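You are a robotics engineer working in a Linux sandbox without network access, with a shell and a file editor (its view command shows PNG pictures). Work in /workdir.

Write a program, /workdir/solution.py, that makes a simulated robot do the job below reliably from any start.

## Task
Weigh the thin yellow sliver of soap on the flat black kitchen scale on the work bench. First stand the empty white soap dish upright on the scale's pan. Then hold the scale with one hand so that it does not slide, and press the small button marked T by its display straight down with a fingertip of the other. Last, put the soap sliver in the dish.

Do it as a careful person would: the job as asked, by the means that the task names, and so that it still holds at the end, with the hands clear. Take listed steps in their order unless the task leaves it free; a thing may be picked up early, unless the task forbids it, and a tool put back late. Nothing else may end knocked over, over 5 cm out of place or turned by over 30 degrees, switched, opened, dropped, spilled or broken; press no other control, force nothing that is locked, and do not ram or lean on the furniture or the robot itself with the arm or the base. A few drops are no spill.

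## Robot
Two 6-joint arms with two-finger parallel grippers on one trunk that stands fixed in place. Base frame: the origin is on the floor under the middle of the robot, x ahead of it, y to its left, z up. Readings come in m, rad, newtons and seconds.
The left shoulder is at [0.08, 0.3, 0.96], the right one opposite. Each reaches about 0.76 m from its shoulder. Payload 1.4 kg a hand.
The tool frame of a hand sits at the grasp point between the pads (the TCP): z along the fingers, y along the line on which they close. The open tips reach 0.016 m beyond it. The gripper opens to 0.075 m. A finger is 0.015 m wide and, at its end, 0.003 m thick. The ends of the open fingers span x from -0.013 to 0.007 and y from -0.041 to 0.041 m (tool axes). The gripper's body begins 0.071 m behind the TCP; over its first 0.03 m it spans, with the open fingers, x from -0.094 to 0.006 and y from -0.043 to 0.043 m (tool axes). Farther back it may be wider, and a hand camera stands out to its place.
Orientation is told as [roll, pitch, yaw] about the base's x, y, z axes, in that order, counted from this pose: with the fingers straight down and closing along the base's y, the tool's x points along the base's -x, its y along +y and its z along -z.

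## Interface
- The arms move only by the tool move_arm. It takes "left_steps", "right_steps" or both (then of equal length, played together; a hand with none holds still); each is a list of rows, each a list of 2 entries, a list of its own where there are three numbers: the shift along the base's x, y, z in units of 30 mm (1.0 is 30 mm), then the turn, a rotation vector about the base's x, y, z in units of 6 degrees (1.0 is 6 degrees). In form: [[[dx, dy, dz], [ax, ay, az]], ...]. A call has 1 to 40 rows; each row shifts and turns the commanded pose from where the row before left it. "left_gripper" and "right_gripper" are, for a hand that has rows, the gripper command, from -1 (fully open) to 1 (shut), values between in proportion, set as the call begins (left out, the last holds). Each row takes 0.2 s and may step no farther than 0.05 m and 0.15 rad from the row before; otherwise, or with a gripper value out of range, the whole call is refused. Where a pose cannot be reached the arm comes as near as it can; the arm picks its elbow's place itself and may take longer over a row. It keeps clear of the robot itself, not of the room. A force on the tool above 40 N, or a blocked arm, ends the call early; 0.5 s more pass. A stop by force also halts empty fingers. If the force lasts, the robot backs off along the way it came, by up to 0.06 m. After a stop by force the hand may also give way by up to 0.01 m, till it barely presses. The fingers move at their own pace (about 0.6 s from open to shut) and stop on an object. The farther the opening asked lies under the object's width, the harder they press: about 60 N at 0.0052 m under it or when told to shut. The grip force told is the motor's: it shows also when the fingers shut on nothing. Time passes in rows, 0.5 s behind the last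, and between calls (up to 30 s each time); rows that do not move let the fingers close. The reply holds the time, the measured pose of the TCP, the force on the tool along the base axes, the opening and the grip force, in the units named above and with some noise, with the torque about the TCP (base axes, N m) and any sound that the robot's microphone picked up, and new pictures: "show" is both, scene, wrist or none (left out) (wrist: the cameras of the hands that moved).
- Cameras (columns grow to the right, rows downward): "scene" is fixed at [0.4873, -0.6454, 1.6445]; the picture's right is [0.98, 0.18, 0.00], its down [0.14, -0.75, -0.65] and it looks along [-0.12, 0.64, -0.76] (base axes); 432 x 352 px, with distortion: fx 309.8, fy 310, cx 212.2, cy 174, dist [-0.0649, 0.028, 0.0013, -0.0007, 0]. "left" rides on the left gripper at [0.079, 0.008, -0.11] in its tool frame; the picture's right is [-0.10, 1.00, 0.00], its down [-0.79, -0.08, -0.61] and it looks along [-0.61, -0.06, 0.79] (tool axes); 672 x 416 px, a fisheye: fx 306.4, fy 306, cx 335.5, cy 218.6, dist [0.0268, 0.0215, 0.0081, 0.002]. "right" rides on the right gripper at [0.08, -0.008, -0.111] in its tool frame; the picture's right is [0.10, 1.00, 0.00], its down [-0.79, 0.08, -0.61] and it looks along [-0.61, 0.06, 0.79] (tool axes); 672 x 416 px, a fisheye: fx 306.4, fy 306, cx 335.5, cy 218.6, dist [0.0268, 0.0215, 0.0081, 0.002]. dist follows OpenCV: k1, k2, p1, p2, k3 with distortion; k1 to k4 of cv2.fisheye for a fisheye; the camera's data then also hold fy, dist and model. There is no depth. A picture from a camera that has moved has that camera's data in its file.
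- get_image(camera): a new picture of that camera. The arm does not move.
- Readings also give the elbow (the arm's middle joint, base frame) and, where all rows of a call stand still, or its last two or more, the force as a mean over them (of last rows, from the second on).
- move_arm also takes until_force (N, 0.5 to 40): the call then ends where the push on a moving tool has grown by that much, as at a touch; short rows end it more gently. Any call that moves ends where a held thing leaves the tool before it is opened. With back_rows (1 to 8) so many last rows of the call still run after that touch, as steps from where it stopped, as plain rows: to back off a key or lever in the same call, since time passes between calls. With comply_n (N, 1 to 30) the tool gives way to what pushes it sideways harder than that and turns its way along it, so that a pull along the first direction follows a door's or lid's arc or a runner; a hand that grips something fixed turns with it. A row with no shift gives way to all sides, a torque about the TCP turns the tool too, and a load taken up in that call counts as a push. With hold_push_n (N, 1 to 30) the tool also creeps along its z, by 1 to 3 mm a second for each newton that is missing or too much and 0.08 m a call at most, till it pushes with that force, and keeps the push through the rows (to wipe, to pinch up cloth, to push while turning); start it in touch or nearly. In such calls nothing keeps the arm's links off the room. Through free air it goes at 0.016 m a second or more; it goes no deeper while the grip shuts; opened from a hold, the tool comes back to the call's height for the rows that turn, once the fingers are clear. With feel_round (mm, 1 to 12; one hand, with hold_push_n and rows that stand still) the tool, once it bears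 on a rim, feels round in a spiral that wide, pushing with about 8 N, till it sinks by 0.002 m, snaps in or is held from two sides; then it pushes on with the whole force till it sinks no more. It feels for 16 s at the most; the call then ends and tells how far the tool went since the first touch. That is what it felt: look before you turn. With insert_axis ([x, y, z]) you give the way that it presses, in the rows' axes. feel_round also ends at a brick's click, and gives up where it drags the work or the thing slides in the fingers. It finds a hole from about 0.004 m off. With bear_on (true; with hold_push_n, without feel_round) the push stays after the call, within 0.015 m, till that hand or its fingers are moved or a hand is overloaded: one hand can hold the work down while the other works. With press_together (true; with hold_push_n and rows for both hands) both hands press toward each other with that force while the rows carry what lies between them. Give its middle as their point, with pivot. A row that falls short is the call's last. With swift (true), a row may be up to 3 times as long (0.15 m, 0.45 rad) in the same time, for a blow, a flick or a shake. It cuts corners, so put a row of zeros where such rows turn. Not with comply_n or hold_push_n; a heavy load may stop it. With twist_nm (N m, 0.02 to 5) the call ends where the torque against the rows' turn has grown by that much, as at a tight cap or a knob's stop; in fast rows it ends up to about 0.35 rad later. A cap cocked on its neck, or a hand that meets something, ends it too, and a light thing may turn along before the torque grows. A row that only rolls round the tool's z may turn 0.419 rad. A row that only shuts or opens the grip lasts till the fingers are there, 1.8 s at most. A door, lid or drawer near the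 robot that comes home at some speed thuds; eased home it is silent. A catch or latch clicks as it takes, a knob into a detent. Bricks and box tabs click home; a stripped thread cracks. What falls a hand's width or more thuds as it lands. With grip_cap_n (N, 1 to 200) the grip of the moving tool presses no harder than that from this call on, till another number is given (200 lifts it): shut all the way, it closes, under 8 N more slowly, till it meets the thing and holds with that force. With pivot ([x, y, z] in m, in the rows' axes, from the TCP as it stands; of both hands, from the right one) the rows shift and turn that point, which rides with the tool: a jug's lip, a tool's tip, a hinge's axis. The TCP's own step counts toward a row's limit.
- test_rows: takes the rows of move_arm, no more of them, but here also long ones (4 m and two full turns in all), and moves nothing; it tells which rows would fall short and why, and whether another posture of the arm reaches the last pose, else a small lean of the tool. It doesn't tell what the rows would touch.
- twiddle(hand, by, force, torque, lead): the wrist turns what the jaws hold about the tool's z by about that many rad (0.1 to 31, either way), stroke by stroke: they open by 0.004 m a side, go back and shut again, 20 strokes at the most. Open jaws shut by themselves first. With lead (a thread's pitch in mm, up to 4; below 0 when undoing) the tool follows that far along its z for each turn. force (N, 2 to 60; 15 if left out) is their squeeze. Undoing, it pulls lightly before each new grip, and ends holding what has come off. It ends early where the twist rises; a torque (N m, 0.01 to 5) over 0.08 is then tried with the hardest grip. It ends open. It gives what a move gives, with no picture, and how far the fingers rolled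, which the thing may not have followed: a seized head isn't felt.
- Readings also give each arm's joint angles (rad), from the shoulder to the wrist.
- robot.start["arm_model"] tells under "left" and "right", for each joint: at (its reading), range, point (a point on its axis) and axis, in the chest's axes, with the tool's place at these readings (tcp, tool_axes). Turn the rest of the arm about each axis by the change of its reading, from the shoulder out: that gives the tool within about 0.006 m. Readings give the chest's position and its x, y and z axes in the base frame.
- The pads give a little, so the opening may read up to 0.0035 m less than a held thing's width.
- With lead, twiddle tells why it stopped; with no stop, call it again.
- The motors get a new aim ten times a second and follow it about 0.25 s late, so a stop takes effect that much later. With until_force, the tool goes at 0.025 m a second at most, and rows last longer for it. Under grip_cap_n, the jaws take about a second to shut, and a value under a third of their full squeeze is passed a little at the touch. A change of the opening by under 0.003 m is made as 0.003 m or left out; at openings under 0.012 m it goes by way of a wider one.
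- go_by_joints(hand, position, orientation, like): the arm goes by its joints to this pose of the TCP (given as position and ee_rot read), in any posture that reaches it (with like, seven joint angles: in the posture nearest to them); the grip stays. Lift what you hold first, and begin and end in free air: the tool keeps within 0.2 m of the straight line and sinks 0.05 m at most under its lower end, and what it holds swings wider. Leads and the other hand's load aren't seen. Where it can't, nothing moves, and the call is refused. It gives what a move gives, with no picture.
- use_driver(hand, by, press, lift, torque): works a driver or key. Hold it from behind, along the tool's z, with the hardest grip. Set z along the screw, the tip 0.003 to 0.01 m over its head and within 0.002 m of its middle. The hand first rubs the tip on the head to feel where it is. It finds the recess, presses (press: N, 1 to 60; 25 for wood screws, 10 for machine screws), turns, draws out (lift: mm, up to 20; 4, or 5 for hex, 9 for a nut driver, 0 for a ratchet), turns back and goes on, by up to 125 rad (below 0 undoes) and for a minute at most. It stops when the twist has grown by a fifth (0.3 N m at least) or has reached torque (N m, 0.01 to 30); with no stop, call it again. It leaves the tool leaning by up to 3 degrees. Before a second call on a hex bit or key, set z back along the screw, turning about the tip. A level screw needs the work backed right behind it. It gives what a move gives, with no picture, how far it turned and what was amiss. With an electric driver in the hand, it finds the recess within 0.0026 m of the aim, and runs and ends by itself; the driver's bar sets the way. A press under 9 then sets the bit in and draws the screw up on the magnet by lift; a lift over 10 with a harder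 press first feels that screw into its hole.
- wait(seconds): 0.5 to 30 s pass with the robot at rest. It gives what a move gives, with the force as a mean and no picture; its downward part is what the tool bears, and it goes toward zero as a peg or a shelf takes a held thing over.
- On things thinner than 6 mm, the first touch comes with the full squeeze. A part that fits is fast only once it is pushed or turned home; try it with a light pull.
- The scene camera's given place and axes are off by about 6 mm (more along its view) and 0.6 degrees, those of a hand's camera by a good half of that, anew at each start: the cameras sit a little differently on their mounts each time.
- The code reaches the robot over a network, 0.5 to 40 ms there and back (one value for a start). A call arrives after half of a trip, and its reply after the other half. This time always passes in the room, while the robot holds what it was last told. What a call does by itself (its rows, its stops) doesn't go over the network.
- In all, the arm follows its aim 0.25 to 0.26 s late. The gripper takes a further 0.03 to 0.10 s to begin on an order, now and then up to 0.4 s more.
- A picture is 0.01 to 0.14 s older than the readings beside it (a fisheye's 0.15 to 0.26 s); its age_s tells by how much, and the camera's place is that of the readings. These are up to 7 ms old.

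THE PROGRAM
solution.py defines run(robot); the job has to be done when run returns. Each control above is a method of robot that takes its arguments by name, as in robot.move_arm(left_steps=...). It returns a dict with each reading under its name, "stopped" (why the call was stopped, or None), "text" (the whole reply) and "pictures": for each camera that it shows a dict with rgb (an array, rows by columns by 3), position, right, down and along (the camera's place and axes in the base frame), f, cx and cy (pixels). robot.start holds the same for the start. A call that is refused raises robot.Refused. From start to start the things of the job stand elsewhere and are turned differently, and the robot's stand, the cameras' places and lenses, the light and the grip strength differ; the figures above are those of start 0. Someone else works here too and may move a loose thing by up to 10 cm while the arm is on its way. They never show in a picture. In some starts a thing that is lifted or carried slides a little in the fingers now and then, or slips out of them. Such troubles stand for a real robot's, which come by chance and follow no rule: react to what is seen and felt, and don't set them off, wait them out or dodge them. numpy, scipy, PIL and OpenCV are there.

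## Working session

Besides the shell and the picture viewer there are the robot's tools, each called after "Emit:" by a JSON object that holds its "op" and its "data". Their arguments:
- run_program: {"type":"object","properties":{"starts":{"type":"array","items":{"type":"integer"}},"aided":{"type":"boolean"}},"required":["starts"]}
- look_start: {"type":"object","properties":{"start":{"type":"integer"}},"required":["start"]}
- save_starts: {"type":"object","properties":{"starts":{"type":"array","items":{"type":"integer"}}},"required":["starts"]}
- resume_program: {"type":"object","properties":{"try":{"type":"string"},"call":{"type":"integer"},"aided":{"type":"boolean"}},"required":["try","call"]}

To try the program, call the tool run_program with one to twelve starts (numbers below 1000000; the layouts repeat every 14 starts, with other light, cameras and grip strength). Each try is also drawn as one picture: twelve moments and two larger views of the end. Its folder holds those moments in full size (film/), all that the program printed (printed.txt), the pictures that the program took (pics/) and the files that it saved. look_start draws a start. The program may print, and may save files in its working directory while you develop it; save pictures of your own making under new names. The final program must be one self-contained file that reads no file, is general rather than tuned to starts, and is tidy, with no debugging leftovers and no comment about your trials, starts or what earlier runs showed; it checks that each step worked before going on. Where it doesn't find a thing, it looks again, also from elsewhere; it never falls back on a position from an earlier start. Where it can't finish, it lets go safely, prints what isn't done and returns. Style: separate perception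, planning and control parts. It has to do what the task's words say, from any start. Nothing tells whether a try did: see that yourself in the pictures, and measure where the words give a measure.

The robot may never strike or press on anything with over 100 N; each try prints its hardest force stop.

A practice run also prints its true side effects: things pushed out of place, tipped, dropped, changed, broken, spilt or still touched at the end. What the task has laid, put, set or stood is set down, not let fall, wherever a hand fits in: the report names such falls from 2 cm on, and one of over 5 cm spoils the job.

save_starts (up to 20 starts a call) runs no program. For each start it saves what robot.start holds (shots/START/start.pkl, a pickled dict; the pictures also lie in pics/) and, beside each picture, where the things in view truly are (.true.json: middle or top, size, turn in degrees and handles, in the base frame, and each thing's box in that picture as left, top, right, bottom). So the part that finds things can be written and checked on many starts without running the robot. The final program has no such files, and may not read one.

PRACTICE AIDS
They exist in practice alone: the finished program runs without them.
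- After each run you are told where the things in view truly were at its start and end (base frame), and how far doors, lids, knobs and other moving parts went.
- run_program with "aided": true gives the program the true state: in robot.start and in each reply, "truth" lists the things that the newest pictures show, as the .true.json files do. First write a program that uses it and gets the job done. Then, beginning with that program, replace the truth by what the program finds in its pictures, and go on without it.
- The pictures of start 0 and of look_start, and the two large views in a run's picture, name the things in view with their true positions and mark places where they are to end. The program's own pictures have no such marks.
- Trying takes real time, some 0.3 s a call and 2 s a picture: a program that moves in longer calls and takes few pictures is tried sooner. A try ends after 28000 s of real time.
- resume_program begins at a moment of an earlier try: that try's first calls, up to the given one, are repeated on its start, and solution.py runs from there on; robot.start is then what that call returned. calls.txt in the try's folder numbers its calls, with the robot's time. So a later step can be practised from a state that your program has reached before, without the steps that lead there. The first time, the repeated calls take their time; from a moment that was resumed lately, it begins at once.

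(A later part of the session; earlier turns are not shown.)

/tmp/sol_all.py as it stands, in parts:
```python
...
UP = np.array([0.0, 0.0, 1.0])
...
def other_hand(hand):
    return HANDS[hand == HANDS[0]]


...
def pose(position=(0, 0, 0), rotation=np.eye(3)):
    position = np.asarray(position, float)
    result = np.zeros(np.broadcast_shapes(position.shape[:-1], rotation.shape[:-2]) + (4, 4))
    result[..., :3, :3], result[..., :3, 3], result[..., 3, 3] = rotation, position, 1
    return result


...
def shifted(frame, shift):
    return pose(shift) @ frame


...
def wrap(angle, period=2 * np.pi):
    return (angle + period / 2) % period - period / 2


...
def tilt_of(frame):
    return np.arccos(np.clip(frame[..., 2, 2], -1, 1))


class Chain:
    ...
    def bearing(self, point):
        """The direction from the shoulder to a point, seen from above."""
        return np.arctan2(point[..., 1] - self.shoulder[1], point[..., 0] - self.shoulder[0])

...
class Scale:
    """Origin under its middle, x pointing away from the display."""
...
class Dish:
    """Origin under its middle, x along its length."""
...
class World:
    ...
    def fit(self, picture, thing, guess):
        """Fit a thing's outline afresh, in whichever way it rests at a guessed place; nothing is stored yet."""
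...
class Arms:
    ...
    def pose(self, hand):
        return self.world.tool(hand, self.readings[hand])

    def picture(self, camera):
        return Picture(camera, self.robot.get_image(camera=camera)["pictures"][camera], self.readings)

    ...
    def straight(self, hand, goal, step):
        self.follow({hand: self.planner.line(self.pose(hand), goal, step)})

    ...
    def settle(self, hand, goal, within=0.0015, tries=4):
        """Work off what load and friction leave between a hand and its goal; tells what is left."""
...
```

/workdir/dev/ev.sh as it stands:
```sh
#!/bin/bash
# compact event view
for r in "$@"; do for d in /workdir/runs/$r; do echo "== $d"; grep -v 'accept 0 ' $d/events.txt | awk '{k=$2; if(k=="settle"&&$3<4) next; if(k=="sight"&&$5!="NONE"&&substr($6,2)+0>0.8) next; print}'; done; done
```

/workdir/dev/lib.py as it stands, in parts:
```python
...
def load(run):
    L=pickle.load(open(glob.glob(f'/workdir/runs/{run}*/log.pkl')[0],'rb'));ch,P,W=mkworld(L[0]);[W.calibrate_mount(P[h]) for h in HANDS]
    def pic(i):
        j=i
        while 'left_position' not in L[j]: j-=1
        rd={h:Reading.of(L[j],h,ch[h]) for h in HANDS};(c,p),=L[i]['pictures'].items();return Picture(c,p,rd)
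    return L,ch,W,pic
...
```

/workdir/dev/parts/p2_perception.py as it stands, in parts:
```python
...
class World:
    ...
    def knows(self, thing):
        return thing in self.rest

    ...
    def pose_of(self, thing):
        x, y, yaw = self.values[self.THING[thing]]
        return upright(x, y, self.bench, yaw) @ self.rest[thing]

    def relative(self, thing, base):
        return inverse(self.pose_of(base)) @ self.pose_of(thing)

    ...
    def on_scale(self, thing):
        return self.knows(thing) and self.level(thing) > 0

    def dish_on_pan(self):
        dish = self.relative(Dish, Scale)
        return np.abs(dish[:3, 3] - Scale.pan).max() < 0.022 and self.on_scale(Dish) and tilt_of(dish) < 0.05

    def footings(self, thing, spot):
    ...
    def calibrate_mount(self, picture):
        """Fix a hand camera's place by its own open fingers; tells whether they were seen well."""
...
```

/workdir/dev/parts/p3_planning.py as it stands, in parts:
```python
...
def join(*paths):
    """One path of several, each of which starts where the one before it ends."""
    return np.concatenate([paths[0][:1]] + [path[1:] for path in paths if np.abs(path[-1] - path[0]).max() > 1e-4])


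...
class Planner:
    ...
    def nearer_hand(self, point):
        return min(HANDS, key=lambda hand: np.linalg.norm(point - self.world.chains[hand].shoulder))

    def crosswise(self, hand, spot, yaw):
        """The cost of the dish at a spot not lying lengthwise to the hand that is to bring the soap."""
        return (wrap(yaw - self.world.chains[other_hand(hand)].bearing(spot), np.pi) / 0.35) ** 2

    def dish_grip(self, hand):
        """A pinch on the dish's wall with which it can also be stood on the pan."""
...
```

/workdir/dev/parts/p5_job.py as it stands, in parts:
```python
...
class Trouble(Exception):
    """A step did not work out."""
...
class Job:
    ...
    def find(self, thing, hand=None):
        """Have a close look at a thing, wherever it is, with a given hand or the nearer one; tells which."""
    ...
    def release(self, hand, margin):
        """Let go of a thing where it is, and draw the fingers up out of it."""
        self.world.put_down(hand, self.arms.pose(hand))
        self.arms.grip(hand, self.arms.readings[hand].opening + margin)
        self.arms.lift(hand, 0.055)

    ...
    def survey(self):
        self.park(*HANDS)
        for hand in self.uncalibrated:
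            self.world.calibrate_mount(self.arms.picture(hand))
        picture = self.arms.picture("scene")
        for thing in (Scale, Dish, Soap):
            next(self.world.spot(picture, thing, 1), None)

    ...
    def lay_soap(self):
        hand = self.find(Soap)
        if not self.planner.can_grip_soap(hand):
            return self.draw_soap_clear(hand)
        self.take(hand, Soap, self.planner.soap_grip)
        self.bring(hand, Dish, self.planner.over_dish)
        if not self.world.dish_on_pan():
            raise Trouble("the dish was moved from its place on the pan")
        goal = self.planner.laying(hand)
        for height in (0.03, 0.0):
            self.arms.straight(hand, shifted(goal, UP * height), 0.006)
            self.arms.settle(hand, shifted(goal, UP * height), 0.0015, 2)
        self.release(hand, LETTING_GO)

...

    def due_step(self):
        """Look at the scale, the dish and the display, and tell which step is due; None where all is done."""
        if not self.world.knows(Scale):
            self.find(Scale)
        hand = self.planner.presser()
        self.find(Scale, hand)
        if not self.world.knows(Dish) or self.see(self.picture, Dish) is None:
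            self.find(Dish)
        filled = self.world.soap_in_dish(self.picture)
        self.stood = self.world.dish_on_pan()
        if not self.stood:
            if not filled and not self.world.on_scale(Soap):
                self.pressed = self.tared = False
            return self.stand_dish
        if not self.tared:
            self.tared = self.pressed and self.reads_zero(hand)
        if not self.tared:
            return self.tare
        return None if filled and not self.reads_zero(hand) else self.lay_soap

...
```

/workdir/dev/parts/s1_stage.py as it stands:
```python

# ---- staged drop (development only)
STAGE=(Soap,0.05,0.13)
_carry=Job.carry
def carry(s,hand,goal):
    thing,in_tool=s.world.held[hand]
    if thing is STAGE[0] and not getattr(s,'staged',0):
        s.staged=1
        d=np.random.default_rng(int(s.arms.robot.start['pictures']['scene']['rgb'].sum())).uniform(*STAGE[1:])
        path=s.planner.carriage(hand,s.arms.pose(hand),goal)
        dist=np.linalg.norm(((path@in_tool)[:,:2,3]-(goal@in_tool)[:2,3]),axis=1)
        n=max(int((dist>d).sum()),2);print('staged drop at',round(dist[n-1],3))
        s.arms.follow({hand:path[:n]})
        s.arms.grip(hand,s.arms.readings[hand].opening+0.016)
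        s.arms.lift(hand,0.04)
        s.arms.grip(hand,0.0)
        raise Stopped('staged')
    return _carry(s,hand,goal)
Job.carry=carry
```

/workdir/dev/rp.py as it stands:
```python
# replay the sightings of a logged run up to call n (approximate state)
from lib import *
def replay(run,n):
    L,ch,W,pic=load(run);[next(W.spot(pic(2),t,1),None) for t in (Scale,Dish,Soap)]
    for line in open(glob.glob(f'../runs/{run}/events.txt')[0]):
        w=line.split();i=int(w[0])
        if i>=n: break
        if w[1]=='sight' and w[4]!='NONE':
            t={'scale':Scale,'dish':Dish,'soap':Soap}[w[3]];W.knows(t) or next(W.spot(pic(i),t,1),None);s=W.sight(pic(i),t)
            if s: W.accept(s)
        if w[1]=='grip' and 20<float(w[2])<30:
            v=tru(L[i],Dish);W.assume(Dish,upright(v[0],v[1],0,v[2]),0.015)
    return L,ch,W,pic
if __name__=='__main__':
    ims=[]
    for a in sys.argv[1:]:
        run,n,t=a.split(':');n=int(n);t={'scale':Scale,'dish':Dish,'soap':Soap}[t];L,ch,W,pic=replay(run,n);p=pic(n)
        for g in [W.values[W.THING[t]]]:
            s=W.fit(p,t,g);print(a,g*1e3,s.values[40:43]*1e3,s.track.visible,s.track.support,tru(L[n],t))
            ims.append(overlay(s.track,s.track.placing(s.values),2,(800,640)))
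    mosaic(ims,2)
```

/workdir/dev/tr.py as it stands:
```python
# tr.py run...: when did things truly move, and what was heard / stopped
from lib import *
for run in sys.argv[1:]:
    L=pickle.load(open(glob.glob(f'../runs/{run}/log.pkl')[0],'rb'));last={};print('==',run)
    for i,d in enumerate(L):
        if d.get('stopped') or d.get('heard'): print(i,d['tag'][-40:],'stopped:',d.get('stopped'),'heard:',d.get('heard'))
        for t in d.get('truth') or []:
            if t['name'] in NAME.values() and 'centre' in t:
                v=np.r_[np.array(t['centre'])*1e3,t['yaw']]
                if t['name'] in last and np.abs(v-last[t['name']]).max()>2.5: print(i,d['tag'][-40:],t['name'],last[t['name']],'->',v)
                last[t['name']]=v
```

View /workdir/runs/016_start2/film.png

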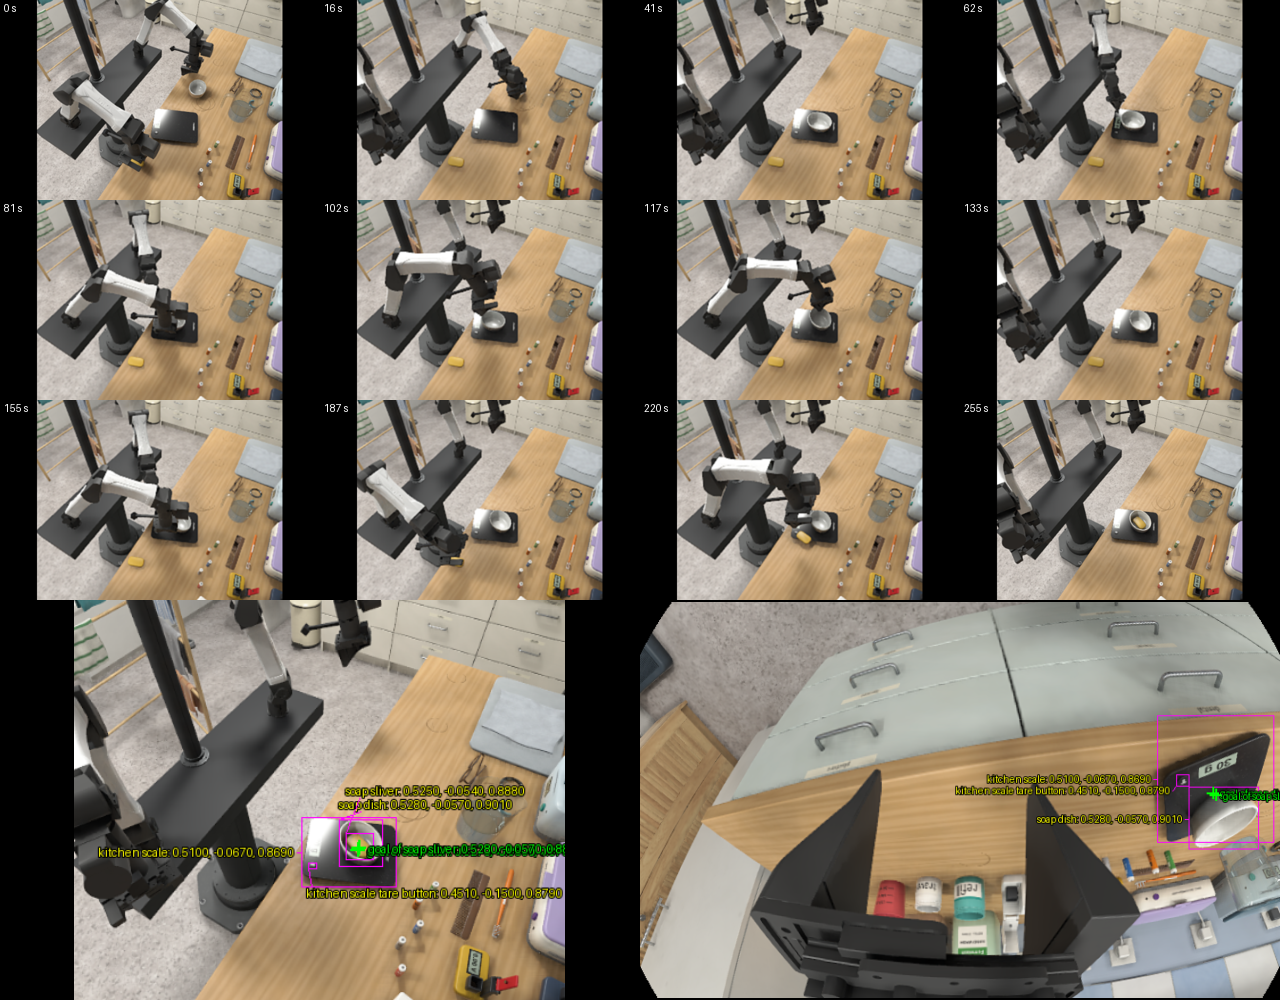

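```bash
cd /workdir/dev; python - <<'E'
def rep(a,b):
    global s
    assert s.count(a)==1,(s.count(a),a)
    s=s.replace(a,b)
p='parts/p2_perception.py';s=open(p).read()
rep('''    def dish_on_pan(self):
        dish = self.relative(Dish, Scale)
        return np.abs(dish[:3, 3] - Scale.pan).max() < 0.022 and self.on_scale(Dish) and tilt_of(dish) < 0.05
''','''    def dish_on_pan(self, within):
        dish = self.relative(Dish, Scale)
        return self.on_scale(Dish) and tilt_of(dish) < 0.05 and np.abs(dish[:3, 3] - Scale.pan).max() < within

    def soap_within_rim(self):
        return self.knows(Dish) and np.linalg.norm(self.relative(Soap, Dish)[:2, 3] / Dish.half) < 0.8
''')
open(p,'w').write(s)
p='parts/p3_planning.py';s=open(p).read()
rep('''    def crosswise(self, hand, spot, yaw):
        """The cost of the dish at a spot not lying lengthwise to the hand that is to bring the soap."""
        return (wrap(yaw - self.world.chains[other_hand(hand)].bearing(spot), np.pi) / 0.35) ** 2
''','''    def crosswise(self, hand, spot, yaw):
        """The cost of one hand leaving the dish at a spot other than lengthwise to the one that brings the soap."""
        bringer = self.nearer_hand(self.world.pose_of(Soap)[:3, 3]) if self.world.knows(Soap) else other_hand(hand)
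        return (wrap(yaw - self.world.chains[bringer].bearing(spot), np.pi) / 0.35) ** 2
''')
open(p,'w').write(s)
p='parts/p5_job.py';s=open(p).read()
rep('''        hand = self.find(Soap)
        if not self.planner.can''','''        hand = self.find(Soap)
        if self.world.soap_within_rim():
            raise Trouble("the soap lies in the dish, but no weight was seen for it")
        if not self.planner.can''')
rep("        if not self.world.dish_on_pan():\n","        if not self.dish_stands():\n")
rep("self.stood = self.world.dish_on_pan()","self.stood = self.dish_stands()")
rep('''        for height in (0.03, 0.0):
            self.arms.straight(hand, shifted(goal, UP * height), 0.006)
            self.arms.settle(hand, shifted(goal, UP * height), 0.0015, 2)
''','''        self.arms.straight(hand, shifted(goal, UP * 0.03), 0.006)
        self.arms.settle(hand, shifted(goal, UP * 0.03), 0.0015, 2)
        self.arms.straight(hand, goal, 0.006)
        if self.arms.pose(hand)[2, 3] > goal[2, 3] + 0.002:
            self.arms.straight(hand, goal, 0.005)
''')
rep('''    def due_step(self):''','''    def dish_stands(self):
        """Whether the dish stands at the pan's middle; once T is pressed, wholly on the pan will do."""
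        return self.world.dish_on_pan(0.038 if self.pressed else 0.022)

    def due_step(self):''')
rep('''        for hand in self.uncalibrated:
            self.world.calibrate_mount(self.arms.picture(hand))
''','''        self.uncalibrated = [hand for hand in self.uncalibrated
                             if not self.world.calibrate_mount(self.arms.picture(hand))]
''')
open(p,'w').write(s)
E
python - <<'E'
# laying: final pose vs goal in earlier runs
import sys;sys.path.insert(0,'/workdir/dev')
from lib import *
for f in sorted(glob.glob('../runs/01[3]*/log.pkl')):
    L=pickle.load(open(f,'rb'));out=[]
    for i,d in enumerate(L):
        if d['tag'] in('lay_soap.straight','lay_soap.settle.straight','lay_soap.release.grip'):
            t={t['name']:np.array(t['centre'])*1e3 for t in d['truth'] if 'centre' in t}
            if 'soap sliver' in t and 'soap dish' in t:
                v=t['soap sliver']-t['soap dish']+(0,0,13);out.append(d['tag'].split('.')[1][:3]+'(%d,%d,%d)'%tuple(v))
    print(f.split('/')[2],' '.join(out))
E
```

```text
013_start28 str(-1,2,28) set(0,3,35) str(1,3,4) rel(1,2,0)
013_start29 str(5,3,50) set(-5,-2,27) set(1,2,31) str(0,1,7) set(4,2,3) set(-3,-2,4) rel(-3,-1,0)
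013_start30 str(1,1,29) set(2,2,33) str(1,2,6) set(1,3,4) rel(1,3,0)
013_start31 str(-5,-2,25) set(-5,-2,27) set(-2,0,32) str(-1,1,4) set(-1,0,0) set(-1,0,0) rel(-1,0,0)
013_start32 str(2,4,32) set(2,3,34) set(1,4,34) str(1,4,5) rel(1,1,0)
013_start33 str(-2,1,34) set(0,2,36) str(1,2,10) set(0,2,5) rel(-1,3,0)
013_start34 str(-6,-2,33) set(-3,0,45) set(-2,0,41) str(-4,0,11) rel(-2,0,0)
013_start35 str(3,2,30) set(3,2,33) set(0,-1,33) str(5,2,9) set(0,0,4) set(4,2,5) rel(3,1,0)
013_start36 str(-2,0,39) set(0,2,48) set(-2,1,47) str(-2,0,14) set(-1,1,18) rel(-2,1,0)
013_start37 str(1,2,29) set(1,3,31) set(1,3,34) str(2,3,6) set(-1,2,2) set(2,4,8) rel(0,1,0)
013_start38 str(3,2,37) set(5,3,34) set(3,4,35) str(2,3,3) set(3,3,7) rel(4,0,0)
013_start39 str(4,1,32) set(0,0,27) set(2,-1,27) str(3,0,3) set(1,0,1) rel(1,0,0)
```

```bash
cd /workdir/dev; python - <<'E'
p='parts/p5_job.py';s=open(p).read()
s=s.replace('''        self.uncalibrated = [hand for hand in self.uncalibrated
                             if not self.world.calibrate_mount(self.arms.picture(hand))]
''','''        for hand in self.uncalibrated:
            self.world.calibrate_mount(self.arms.picture(hand))
''')
open(p,'w').write(s)
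E
sed -i 's/^STAGE=.*/STAGE=(Soap,0.055,0.10)/' parts/s1_stage.py; cat parts/p[1-5]_*.py parts/s1_stage.py parts/p9_dev.py > ../solution.py; python -m pyflakes /tmp/sol_all.py 2>&1 | head
```

```text
python3.13: No module named pyflakes
```

Emit:
{"op": "run_program", "data": {"starts": [6,7,8,9,10,11], "aided": true}}

```text
start 6: the program ran to its end; ended at 209 s after 127 calls; force stops 0; side effects: none; picture: runs/017_start6/film.png
truly, at the start (base frame, m): soap dish middle [0.517, 0.347, 0.883], turned -70.0 degrees; kitchen scale pan top [0.555, -0.042, 0.878], turned -93.0 degrees; kitchen scale middle [0.537, -0.041, 0.869], turned -93.0 degrees; kitchen scale tare button middle [0.448, -0.092, 0.879], slid to -0.0 (shut 0.0, open 0.002); soap sliver middle [0.565, -0.199, 0.866], turned -74.0 degrees; soap dish top [0.517, 0.347, 0.865], turned -70.0 degrees; rechargeable battery middle [0.72, -0.17, 0.885], turned 90.0 degrees; refill pot middle [0.73, -0.41, 0.9], turned 90.0 degrees; rechargeable battery middle [0.7, -0.12, 0.885], turned 90.0 degrees; carbon monoxide alarm middle [0.751, -0.281, 0.899], turned -100.0 degrees; alarm test button middle [0.753, -0.262, 0.937], slid to -0.0 (shut 0.0, open 0.003); travel pot middle [0.71, -0.495, 0.892], turned 90.0 degrees; pegs drawer middle [0.582, 0.67, 0.665], slid to 0.0 (shut 0.0, open 0.35); plasters drawer middle [0.582, -0.57, 0.665], slid to 0.0 (shut 0.0, open 0.35); rechargeable battery middle [0.72, -0.07, 0.885], turned 90.0 degrees; folded glasses middle [0.71, 0.44, 0.881], turned -98.0 degrees
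truly, at the end (base frame, m): soap dish middle [0.553, -0.046, 0.901], turned -145.0 degrees; kitchen scale pan top [0.555, -0.042, 0.878], turned -93.0 degrees; kitchen scale middle [0.537, -0.041, 0.869], turned -93.0 degrees; kitchen scale tare button middle [0.448, -0.092, 0.879], slid to -0.0 (shut 0.0, open 0.002); soap sliver middle [0.552, -0.046, 0.888], turned 36.0 degrees; soap dish top [0.553, -0.046, 0.883], turned -145.0 degrees
truly, parts that move: kitchen scale tare button slides from 0 (shut) to 2 (open) mm: -0 at the start, -0 to 2 on the way, -0 at the end; alarm test button slides from 0 (shut) to 3 (open) mm: -0 at the start, -0 to -0 on the way, -0 at the end; pegs drawer slides from 0 (shut) to 350 (open) mm: 0 at the start, 0 to 0 on the way, 0 at the end; plasters drawer slides from 0 (shut) to 350 (open) mm: 0 at the start, 0 to 0 on the way, 0 at the end; ultrasonic start button slides from 0 (shut) to 3 (open) mm: -0 at the start, -0 to -0 on the way, -0 at the end; dental drawer slides from 0 (shut) to 350 (open) mm: 0 at the start, 0 to 0 on the way, 0 at the end; alarm battery contact slides from 0 (shut) to 2 (open) mm: -0 at the start, -0 to -0 on the way, -0 at the end; alarm battery cover turns from 0 (shut) to 165 (open) degrees: 165 at the start, 165 to 165 on the way, 165 at the end
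staged drop at 0.079
Trouble: staged
Done: the soap lies in the dish on the tared scale.

start 7: the program ran to its end; ended at 203 s after 135 calls; force stops 0; side effects: none; picture: runs/017_start7/film.png
truly, at the start (base frame, m): soap dish middle [0.362, 0.23, 0.883], turned -161.0 degrees; kitchen scale pan top [0.488, -0.02, 0.878], turned -90.0 degrees; kitchen scale middle [0.47, -0.02, 0.869], turned -90.0 degrees; kitchen scale tare button middle [0.384, -0.075, 0.879], slid to -0.0 (shut 0.0, open 0.002); soap sliver middle [0.42, -0.251, 0.866], turned -115.0 degrees; soap dish top [0.362, 0.23, 0.865], turned -161.0 degrees; folded glasses middle [0.61, 0.39, 0.881], turned -98.0 degrees; measuring jug middle [0.65, 0.2, 0.932], turned -170.0 degrees; gum shield middle [0.713, 0.306, 0.867], turned 110.0 degrees; silver bangle middle [0.72, 0.4, 0.865], turned 90.0 degrees; ultrasonic start button middle [0.797, 0.32, 0.91], slid to -0.0 (shut 0.0, open 0.003); rechargeable battery middle [0.6, -0.17, 0.885], turned 90.0 degrees; rechargeable battery middle [0.62, -0.22, 0.885], turned 90.0 degrees; rechargeable battery middle [0.62, -0.02, 0.885], turned 90.0 degrees; carbon monoxide alarm middle [0.651, -0.331, 0.899], turned -100.0 degrees; refill pot middle [0.63, -0.46, 0.9], turned 90.0 degrees
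truly, at the end (base frame, m): soap dish middle [0.488, -0.021, 0.901], turned -152.0 degrees; kitchen scale pan top [0.488, -0.02, 0.878], turned -90.0 degrees; kitchen scale middle [0.47, -0.02, 0.869], turned -90.0 degrees; kitchen scale tare button middle [0.384, -0.075, 0.879], slid to -0.0 (shut 0.0, open 0.002); soap sliver middle [0.49, -0.021, 0.888], turned -152.0 degrees; soap dish top [0.488, -0.021, 0.883], turned -152.0 degrees; folded glasses middle [0.61, 0.39, 0.881], turned -98.0 degrees; refill pot middle [0.63, -0.46, 0.9], turned 90.0 degrees; travel pot middle [0.61, -0.545, 0.892], turned 90.0 degrees; carbon monoxide alarm middle [0.651, -0.331, 0.899], turned -100.0 degrees
truly, parts that move: kitchen scale tare button slides from 0 (shut) to 2 (open) mm: -0 at the start, -0 to 2 on the way, -0 at the end; ultrasonic start button slides from 0 (shut) to 3 (open) mm: -0 at the start, -0 to -0 on the way, -0 at the end; dental drawer slides from 0 (shut) to 350 (open) mm: 0 at the start, 0 to 0 on the way, 0 at the end; alarm test button slides from 0 (shut) to 3 (open) mm: -0 at the start, -0 to -0 on the way, -0 at the end; alarm battery contact slides from 0 (shut) to 2 (open) mm: -0 at the start, -0 to -0 on the way, -0 at the end; alarm battery cover turns from 0 (shut) to 165 (open) degrees: 165 at the start, 165 to 165 on the way, 165 at the end; tester probe arm turns from 0 (shut) to 105 (open) degrees: 100 at the start, 100 to 100 on the way, 100 at the end
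staged drop at 0.098
Trouble: staged
Done: the soap lies in the dish on the tared scale.

start 8: the program ran to its end; ended at 231 s after 151 calls; force stops 0; side effects: none; picture: runs/017_start8/film.png
truly, at the start (base frame, m): soap dish middle [0.509, 0.152, 0.883], turned -2.0 degrees; kitchen scale pan top [0.588, -0.02, 0.878], turned -90.0 degrees; kitchen scale middle [0.57, -0.02, 0.869], turned -90.0 degrees; kitchen scale tare button middle [0.484, -0.075, 0.879], slid to -0.0 (shut 0.0, open 0.002); soap sliver middle [0.529, -0.185, 0.866], turned -22.0 degrees; soap dish top [0.509, 0.152, 0.865], turned -2.0 degrees; folded glasses middle [0.71, 0.39, 0.881], turned -98.0 degrees; rechargeable battery middle [0.7, -0.17, 0.885], turned 90.0 degrees; rechargeable battery middle [0.72, -0.22, 0.885], turned 90.0 degrees; carbon monoxide alarm middle [0.751, -0.331, 0.899], turned -100.0 degrees; alarm test button middle [0.753, -0.312, 0.937], slid to -0.0 (shut 0.0, open 0.003); refill pot middle [0.73, -0.46, 0.9], turned 90.0 degrees; rechargeable battery middle [0.72, -0.12, 0.885], turned 90.0 degrees; measuring jug middle [0.75, 0.2, 0.932], turned -170.0 degrees; rechargeable battery middle [0.7, -0.07, 0.885], turned 90.0 degrees; travel pot middle [0.71, -0.545, 0.892], turned 90.0 degrees
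truly, at the end (base frame, m): soap dish middle [0.595, -0.011, 0.901], turned 36.0 degrees; kitchen scale pan top [0.588, -0.02, 0.878], turned -90.0 degrees; kitchen scale middle [0.57, -0.02, 0.869], turned -90.0 degrees; kitchen scale tare button middle [0.484, -0.075, 0.879], slid to -0.0 (shut 0.0, open 0.002); soap sliver middle [0.595, -0.009, 0.888], turned 33.0 degrees; soap dish top [0.595, -0.011, 0.883], turned 36.0 degrees
truly, parts that move: kitchen scale tare button slides from 0 (shut) to 2 (open) mm: -0 at the start, -0 to 2 on the way, -0 at the end; alarm test button slides from 0 (shut) to 3 (open) mm: -0 at the start, -0 to -0 on the way, -0 at the end; dental drawer slides from 0 (shut) to 350 (open) mm: 0 at the start, 0 to 0 on the way, 0 at the end; tester probe arm turns from 0 (shut) to 105 (open) degrees: 100 at the start, 100 to 100 on the way, 100 at the end; alarm battery contact slides from 0 (shut) to 2 (open) mm: -0 at the start, -0 to -0 on the way, -0 at the end; alarm battery cover turns from 0 (shut) to 165 (open) degrees: 165 at the start, 165 to 165 on the way, 165 at the end; teal toothbrush button slides from 0 (shut) to 3 (open) mm: -0 at the start, -0 to -0 on the way, -0 at the end; tester contact slides from 0 (shut) to 2 (open) mm: -0 at the start, -0 to -0 on the way, -0 at the end
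Trouble: the scale or the dish was moved
staged drop at 0.1
Trouble: staged
Done: the soap lies in the dish on the tared scale.

start 9: the program ran to its end; ended at 172 s after 115 calls; force stops 0; side effects: none; picture: runs/017_start9/film.png
truly, at the start (base frame, m): soap dish middle [0.458, 0.232, 0.883], turned -23.0 degrees; kitchen scale pan top [0.503, -0.071, 0.878], turned -78.0 degrees; kitchen scale middle [0.485, -0.075, 0.869], turned -78.0 degrees; kitchen scale tare button middle [0.413, -0.147, 0.879], slid to -0.0 (shut 0.0, open 0.002); soap sliver middle [0.46, -0.292, 0.866], turned -106.0 degrees; soap dish top [0.458, 0.232, 0.865], turned -23.0 degrees; rechargeable battery middle [0.65, -0.22, 0.885], turned 90.0 degrees; rechargeable battery middle [0.67, -0.27, 0.885], turned 90.0 degrees; rechargeable battery middle [0.67, -0.17, 0.885], turned 90.0 degrees; carbon monoxide alarm middle [0.701, -0.381, 0.899], turned -100.0 degrees; rechargeable battery middle [0.65, -0.12, 0.885], turned 90.0 degrees; alarm test button middle [0.703, -0.362, 0.937], slid to -0.0 (shut 0.0, open 0.003); folded glasses middle [0.66, 0.34, 0.881], turned -98.0 degrees; refill pot middle [0.68, -0.51, 0.9], turned 90.0 degrees; rechargeable battery middle [0.67, -0.07, 0.885], turned 90.0 degrees; dental drawer middle [0.532, -0.05, 0.665], slid to 0.0 (shut 0.0, open 0.35)
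truly, at the end (base frame, m): soap dish middle [0.505, -0.073, 0.901], turned 24.0 degrees; kitchen scale pan top [0.503, -0.071, 0.878], turned -78.0 degrees; kitchen scale middle [0.485, -0.075, 0.869], turned -78.0 degrees; kitchen scale tare button middle [0.413, -0.147, 0.879], slid to -0.0 (shut 0.0, open 0.002); soap sliver middle [0.504, -0.072, 0.888], turned -155.0 degrees; soap dish top [0.505, -0.073, 0.883], turned 24.0 degrees; folded glasses middle [0.66, 0.34, 0.881], turned -98.0 degrees
truly, parts that move: kitchen scale tare button slides from 0 (shut) to 2 (open) mm: -0 at the start, -0 to 2 on the way, -0 at the end; alarm test button slides from 0 (shut) to 3 (open) mm: -0 at the start, -0 to -0 on the way, -0 at the end; dental drawer slides from 0 (shut) to 350 (open) mm: 0 at the start, 0 to 0 on the way, 0 at the end; ultrasonic start button slides from 0 (shut) to 3 (open) mm: -0 at the start, -0 to -0 on the way, -0 at the end; alarm battery contact slides from 0 (shut) to 2 (open) mm: -0 at the start, -0 to -0 on the way, -0 at the end; alarm battery cover turns from 0 (shut) to 165 (open) degrees: 165 at the start, 165 to 165 on the way, 165 at the end; tester contact slides from 0 (shut) to 2 (open) mm: -0 at the start, -0 to -0 on the way, -0 at the end
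staged drop at 0.079
Trouble: staged
Done: the soap lies in the dish on the tared scale.

start 10: the program ran to its end; ended at 213 s after 140 calls; force stops 0; side effects: none; picture: runs/017_start10/film.png
truly, at the start (base frame, m): soap dish middle [0.507, 0.18, 0.883], turned -62.0 degrees; kitchen scale pan top [0.555, -0.017, 0.878], turned -77.0 degrees; kitchen scale middle [0.537, -0.021, 0.869], turned -77.0 degrees; kitchen scale tare button middle [0.466, -0.094, 0.879], slid to -0.0 (shut 0.0, open 0.002); soap sliver middle [0.519, -0.181, 0.866], turned -132.0 degrees; soap dish top [0.507, 0.18, 0.865], turned -62.0 degrees; folded glasses middle [0.71, 0.39, 0.881], turned -98.0 degrees; rechargeable battery middle [0.7, -0.17, 0.885], turned 90.0 degrees; rechargeable battery middle [0.72, -0.22, 0.885], turned 90.0 degrees; carbon monoxide alarm middle [0.751, -0.331, 0.899], turned -100.0 degrees; alarm test button middle [0.753, -0.312, 0.937], slid to -0.0 (shut 0.0, open 0.003); refill pot middle [0.73, -0.46, 0.9], turned 90.0 degrees; rechargeable battery middle [0.72, -0.12, 0.885], turned 90.0 degrees; measuring jug middle [0.75, 0.2, 0.932], turned -170.0 degrees; rechargeable battery middle [0.7, -0.07, 0.885], turned 90.0 degrees; travel pot middle [0.71, -0.545, 0.892], turned 90.0 degrees
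truly, at the end (base frame, m): soap dish middle [0.554, -0.019, 0.901], turned -146.0 degrees; kitchen scale pan top [0.555, -0.017, 0.878], turned -77.0 degrees; kitchen scale middle [0.537, -0.021, 0.869], turned -77.0 degrees; kitchen scale tare button middle [0.466, -0.094, 0.879], slid to -0.0 (shut 0.0, open 0.002); soap sliver middle [0.558, -0.017, 0.888], turned -143.0 degrees; soap dish top [0.554, -0.019, 0.883], turned -146.0 degrees
truly, parts that move: kitchen scale tare button slides from 0 (shut) to 2 (open) mm: -0 at the start, -0 to 2 on the way, -0 at the end; alarm test button slides from 0 (shut) to 3 (open) mm: -0 at the start, -0 to -0 on the way, -0 at the end; dental drawer slides from 0 (shut) to 350 (open) mm: 0 at the start, 0 to 0 on the way, 0 at the end; alarm battery contact slides from 0 (shut) to 2 (open) mm: -0 at the start, -0 to -0 on the way, -0 at the end; alarm battery cover turns from 0 (shut) to 165 (open) degrees: 165 at the start, 165 to 165 on the way, 165 at the end; tester probe arm turns from 0 (shut) to 105 (open) degrees: 100 at the start, 100 to 100 on the way, 100 at the end; teal toothbrush button slides from 0 (shut) to 3 (open) mm: -0 at the start, -0 to -0 on the way, -0 at the end
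staged drop at 0.076
Trouble: staged
Done: the soap lies in the dish on the tared scale.

start 11: the program ran to its end; ended at 183 s after 117 calls; force stops 0; side effects: none; picture: runs/017_start11/film.png
truly, at the start (base frame, m): soap dish middle [0.5, 0.258, 0.883], turned 4.0 degrees; kitchen scale pan top [0.491, -0.016, 0.878], turned -85.0 degrees; kitchen scale middle [0.473, -0.018, 0.869], turned -85.0 degrees; kitchen scale tare button middle [0.392, -0.081, 0.879], slid to -0.0 (shut 0.0, open 0.002); soap sliver middle [0.556, -0.245, 0.866], turned 58.0 degrees; soap dish top [0.5, 0.258, 0.865], turned 4.0 degrees; folded glasses middle [0.66, 0.39, 0.881], turned -98.0 degrees; rechargeable battery middle [0.67, -0.22, 0.885], turned 90.0 degrees; rechargeable battery middle [0.65, -0.17, 0.885], turned 90.0 degrees; carbon monoxide alarm middle [0.701, -0.331, 0.899], turned -100.0 degrees; alarm test button middle [0.703, -0.312, 0.937], slid to -0.0 (shut 0.0, open 0.003); refill pot middle [0.68, -0.46, 0.9], turned 90.0 degrees; rechargeable battery middle [0.67, -0.12, 0.885], turned 90.0 degrees; measuring jug middle [0.7, 0.2, 0.932], turned -170.0 degrees; rechargeable battery middle [0.65, -0.07, 0.885], turned 90.0 degrees; travel pot middle [0.66, -0.545, 0.892], turned 90.0 degrees
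truly, at the end (base frame, m): soap dish middle [0.492, -0.017, 0.901], turned 31.0 degrees; kitchen scale pan top [0.491, -0.016, 0.878], turned -85.0 degrees; kitchen scale middle [0.473, -0.018, 0.869], turned -85.0 degrees; kitchen scale tare button middle [0.392, -0.081, 0.879], slid to -0.0 (shut 0.0, open 0.002); soap sliver middle [0.492, -0.016, 0.888], turned 27.0 degrees; soap dish top [0.492, -0.017, 0.883], turned 31.0 degrees; folded glasses middle [0.66, 0.39, 0.881], turned -98.0 degrees
truly, parts that move: kitchen scale tare button slides from 0 (shut) to 2 (open) mm: -0 at the start, -0 to 2 on the way, -0 at the end; alarm test button slides from 0 (shut) to 3 (open) mm: -0 at the start, -0 to -0 on the way, -0 at the end; ultrasonic start button slides from 0 (shut) to 3 (open) mm: -0 at the start, -0 to -0 on the way, -0 at the end; dental drawer slides from 0 (shut) to 350 (open) mm: 0 at the start, 0 to 0 on the way, 0 at the end; alarm battery contact slides from 0 (shut) to 2 (open) mm: -0 at the start, -0 to -0 on the way, -0 at the end; alarm battery cover turns from 0 (shut) to 165 (open) degrees: 165 at the start, 165 to 165 on the way, 165 at the end; tester probe arm turns from 0 (shut) to 105 (open) degrees: 100 at the start, 100 to 100 on the way, 100 at the end
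staged drop at 0.068
Trouble: staged
Done: the soap lies in the dish on the tared scale.
```

```bash
cd /workdir/dev; OMP_NUM_THREADS=1 python tr.py 017_start6 017_start7 017_start8 017_start9 017_start10 017_start11 | cut -c1-130 | grep '==\|draw\|carry.grip\|lay_soap.take.grip\|tare\|hold_scale\|press' | grep -v 'touch_down.sink.straight stopped: None'; ./ev.sh 017_start8 | sed -n 1,22p | cut -c1-130; grep -n "sight" ../runs/017_start8/events.txt | sed -n 5,12p
```

```text
== 017_start6
72 lay_soap.take.grip soap sliver [ 565. -199.  866.  -74.] -> [ 568. -198.  866.  -72.]
76 lay_soap.bring.carry.grip soap sliver [ 555. -127.  954.  -21.] -> [ 550. -158.  866.    1.]
97 lay_soap.draw_soap_clear.straight soap sliver [ 550. -158.  866.    1.] -> [ 550. -184.  866.    2.]
== 017_start7
82 lay_soap.bring.carry.grip soap sliver [ 459. -115.  954. -137.] -> [ 467. -138.  866. -180.]
104 lay_soap.draw_soap_clear.straight soap sliver [ 467. -138.  866. -180.] -> [ 465. -166.  866. -180.]
== 017_start8
32 tare.hold_scale.visit.transit soap dish [590. -22. 901.  23.] -> [577.   5. 901.  23.]
114 lay_soap.bring.carry.grip soap sliver [ 558. -110.  965.    3.] -> [ 583. -226.  866.   43.]
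== 017_start9
74 lay_soap.take.grip soap sliver [ 460. -292.  866. -106.] -> [ 463. -293.  866. -106.]
79 lay_soap.bring.carry.grip soap sliver [ 490. -150.  959. -138.] -> [ 517. -213.  866. -150.]
== 017_start10
78 lay_soap.bring.carry.grip soap sliver [ 538.  -95.  956. -139.] -> [ 573. -130.  866. -173.]
102 lay_soap.draw_soap_clear.straight soap sliver [ 571. -131.  866. -173.] -> [ 576. -156.  866. -172.]
== 017_start11
81 lay_soap.bring.carry.grip soap sliver [512. -82. 957.  40.] -> [ 561. -140.  866.  -43.]
== /workdir/runs/017_start8
2 accept inf bench858.0
2 accept inf bench858.1
2 accept inf bench858.3
10 grip 7.2
13 refit_held True [21.4 45.  40.1] tilt5
16 refit_held True [20.6 44.7 41.1] tilt1
22 touch_down True tip41.0 F[ 6.8 -5.1  2.1] load19.3
24 grip 23.2
28 soap_in_dish False
33 sight left dish v1.00 s0.72 lv18 tilt0 [587.5  -2. ]
33 sight left scale v0.84 s0.75 lv0 tilt0 [577.4 -26. ]
36 accept 31 bench856.1
36 soap_in_dish False
47 grip 4.0
50 refit_held True [30.9 35.  28.6] tilt8
53 refit_held False [30.9 35.  28.6] tilt1
57 touch_down True tip45.5 F[5.5 2.1 1.9] load25.3
59 grip 19.6
62 soap_in_dish False
67 sight left dish NONE
67 sight left scale v0.83 s0.77 lv0 tilt0 [575.  -28.1]
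20:28 sight right scale v0.82 s0.95 lv0 tilt0 [569.1 -15.5]
22:28 sight right dish v1.00 s0.87 lv18 tilt0 [593.6 -27.2]
25:31 sight left scale v0.77 s1.00 lv0 tilt0 [579.1 -23.3]
27:33 sight left dish v1.00 s0.72 lv18 tilt0 [587.5  -2. ]
28:33 sight left scale v0.84 s0.75 lv0 tilt0 [577.4 -26. ]
30:36 sight right scale v0.76 s0.94 lv0 tilt0 [576.3 -23.2]
32:36 sight right dish v1.00 s0.86 lv18 tilt0 [581.9  -0.5]
35:38 sight right dish v1.00 s0.88 lv18 tilt0 [581.4   0.5]
```

```bash
cd /workdir/dev; OMP_NUM_THREADS=1 python tr.py 017_start8 | cut -c1-130 | awk '$1>40 && $1<66'; python - <<'E'
import pickle
L=pickle.load(open('/workdir/runs/017_start8/log.pkl','rb'))
for i in range(44,61):
    t=[t for t in L[i].get('truth',[]) if t['name']=='soap dish' and 'centre' in t]
    if t: print(i,L[i]['tag'][-25:],t[0]['centre'],t[0]['tilt'],L[i].get('right_opening'))
E
cat > t19.py <<'E'
from lib import *
import rp
edge=Scale.edge
res={}
for run in ['013_start%d'%s for s in (28,29,30,31,32,33,34,36,37)]+['012_start20','017_start8']:
    Scale.rings=np.array([edge+UP*0.014,edge+UP*0.018])
    L=pickle.load(open(f'../runs/{run}/log.pkl','rb'))
    n=[i for i,d in enumerate(L) if d['tag']=='tare.hold_scale'][0]
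    m=[i for i,d in enumerate(L) if d['tag']=='tare.press_button'][0]
    L,ch,W,pic=rp.replay(run,n)
    out=[]
    for z in (0.014,0.016,0.0175):
        Scale.rings=np.array([edge+UP*z,edge+UP*0.018])
        row=[]
        for i in (n-2,n,m):
            s=W.fit(pic(i),Scale,W.values[W.THING[Scale]]);row+=[s.track.support*100,np.hypot(*(s.values[40:42]-s.values[31:33]))*1e3]
        res.setdefault(z,[]).append(row)
for z in res: print(z,np.mean(res[z],0),np.min(res[z],0),np.max(res[z],0))
E
OMP_NUM_THREADS=1 python t19.py
```

```text
48 stand_dish.take.straight soap dish [577.   6. 902.  23.] -> [570.   2. 916.  24.]
49 stand_dish.take.settle.straight soap dish [570.   2. 916.  24.] -> [578.   5. 928.  23.]
51 stand_dish.bring.carry.carry soap dish [578.   5. 928.  23.] -> [596. -19. 920.  28.]
52 d_dish.bring.carry.carry.settle.straight soap dish [596. -19. 920.  28.] -> [590. -16. 918.  29.]
54 stand_dish.set_down.straight soap dish [590. -16. 918.  29.] -> [589. -18. 906.  29.]
56 d_dish.set_down.touch_down.sink.straight soap dish [589. -18. 906.  29.] -> [593. -15. 907.  30.]
59 stand_dish.set_down.release.grip soap dish [594. -15. 907.  30.] -> [595. -11. 901.  36.]
44 dish.take.settle.straight [0.577, 0.005, 0.901] 0 0.034
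45 dish.take.settle.straight [0.577, 0.005, 0.901] 0 0.034
46 dish.take.settle.straight [0.577, 0.005, 0.901] 0 0.034
47 stand_dish.take.grip [0.577, 0.006, 0.902] 2 0.004
48 stand_dish.take.straight [0.57, 0.002, 0.916] 3 0.004
49 dish.take.settle.straight [0.578, 0.005, 0.928] 3 0.004
50 tand_dish.take.check_load [0.578, 0.005, 0.928] 3 None
51 nd_dish.bring.carry.carry [0.596, -0.019, 0.92] 6 0.004
52 rry.carry.settle.straight [0.59, -0.016, 0.918] 7 0.004
53 ng.carry.carry.check_load [0.59, -0.016, 0.918] 7 None
54 nd_dish.set_down.straight [0.589, -0.018, 0.906] 7 0.004
55 .touch_down.sink.straight [0.589, -0.018, 0.906] 7 0.004
56 .touch_down.sink.straight [0.593, -0.015, 0.907] 9 0.0036
57 .touch_down.sink.straight [0.594, -0.015, 0.907] 10 0.0036
58 stand_dish.set_down.relax [0.594, -0.015, 0.907] 10 0.0036
59 ish.set_down.release.grip [0.595, -0.011, 0.901] 0 0.0196
60 own.release.lift.straight [0.595, -0.011, 0.901] 0 0.0196
0.014 [99.7  0.3 82.8  2.9 96.5  3.2] [96.8  0.1 75.5  0.6 84.1  1.7] [100.    0.8  96.8   4.7 100.    4.4]
0.016 [99.5  0.9 80.1  1.7 96.3  3.7] [95.5  0.3 74.1  0.6 83.5  1.7] [100.    1.7  89.1   2.6 100.    5.5]
0.0175 [99.3  1.5 77.4  1.8 93.3  4.2] [92.9  0.7 69.7  0.7 79.1  1.6] [100.    2.8  88.5   3.7 100.    6.3]
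```

```bash
cd /workdir/dev; awk 'length>120{print FILENAME":"FNR": "$0}' parts/p[1-5]_*.py; cat parts/p[1-5]_*.py > /tmp/final.py; python - <<'E'
import ast,re,collections
src=open('/tmp/final.py').read();t=ast.parse(src)
names=set()
for n in ast.walk(t):
    if isinstance(n,(ast.FunctionDef,ast.ClassDef)): names.add(n.name)
    if isinstance(n,ast.Name) and isinstance(n.ctx,ast.Store): names.add(n.id)
    if isinstance(n,ast.Attribute) and isinstance(n.ctx,ast.Store): names.add(n.attr)
    if isinstance(n,ast.arg): names.add(n.arg)
used=collections.Counter()
for n in ast.walk(t):
    if isinstance(n,ast.Name) and isinstance(n.ctx,ast.Load): used[n.id]+=1
    if isinstance(n,ast.Attribute) and isinstance(n.ctx,ast.Load): used[n.attr]+=1
print([n for n in names if not used[n]])
for f in ast.walk(t):
    if isinstance(f,ast.FunctionDef):
        st={n.id for n in ast.walk(f) if isinstance(n,ast.Name) and isinstance(n.ctx,ast.Store)}|{a.arg for a in f.args.args}
        ld={n.id for n in ast.walk(f) if isinstance(n,ast.Name) and isinstance(n.ctx,ast.Load)}
        u=st-ld-{'_','self','cls'}
        if u: print(f.name,u)
print(len(src.splitlines()),[m.start() for m in re.finditer(r'\n{4,}',src)])
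E
for f in parts/p[1-5]_*.py; do tail -c 30 $f | od -c | tail -3 | head -2 | tr -d '\n'; echo; done
```

```text
parts/p2_perception.py:159:     return Outline.of(points, outward, DARK, along) + Outline.of(points * mirror, outward * mirror, DARK, along * mirror)
parts/p2_perception.py:194:         found = seen & (steps[np.arange(len(best)), best] > EDGE_STEP[outline.maps]) & (np.abs(marks[best]) < reach - 0.3)
parts/p3_planning.py:116:         gap = np.minimum(self.clearance(place(poses, finger_points(opening)), things), self.body_clearance(poses) - 0.006)
parts/p3_planning.py:161:         first, last = (self.lifted(hand, end, max(self.world.bench + self.CRUISE - end[2, 3], 0)) for end in (start, goal))
parts/p3_planning.py:175:                 inside = (np.abs(local[..., :2]) < np.add(other.half, 0.02)).all(-1) & (local[..., 2] < other.height + self.HEADROOM)
parts/p3_planning.py:250:             return self.strain(hand, poses[i], shifted(poses[i], UP * 0.03)) + self.crowding(poses[i], OPENING[Dish], (Scale,))
['__add__', '__init__', '__getitem__', '_eye', '_']
open_fingers_outline {'_eye'}
1702 []
0000000   3       *       n   o   r   m   a   l   s       +       U   P0000020       *       h   e   i   g   h   t   ]   )  \n  \n  \n
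0000000   )   [   m   o   u   t   h   ]       >       0   )   .   m   e0000020   a   n   (   )       >       0   .   0   4  \n  \n  \n
0000000   t       +       s   e   l   f   .   H   E   A   D   R   O   O0000020   M       -       l   o   w   e   s   t   )  \n  \n  \n
0000000   s   e   l   f   .   r   e   a   d   i   n   g   s   [   h   a0000020   n   d   ]   .   o   p   e   n   i   n   g  \n  \n  \n
0000000   (   r   o   b   o   t   )   :  \n                   J   o   b0000020   (   r   o   b   o   t   )   .   r   u   n   (   )  \n
```

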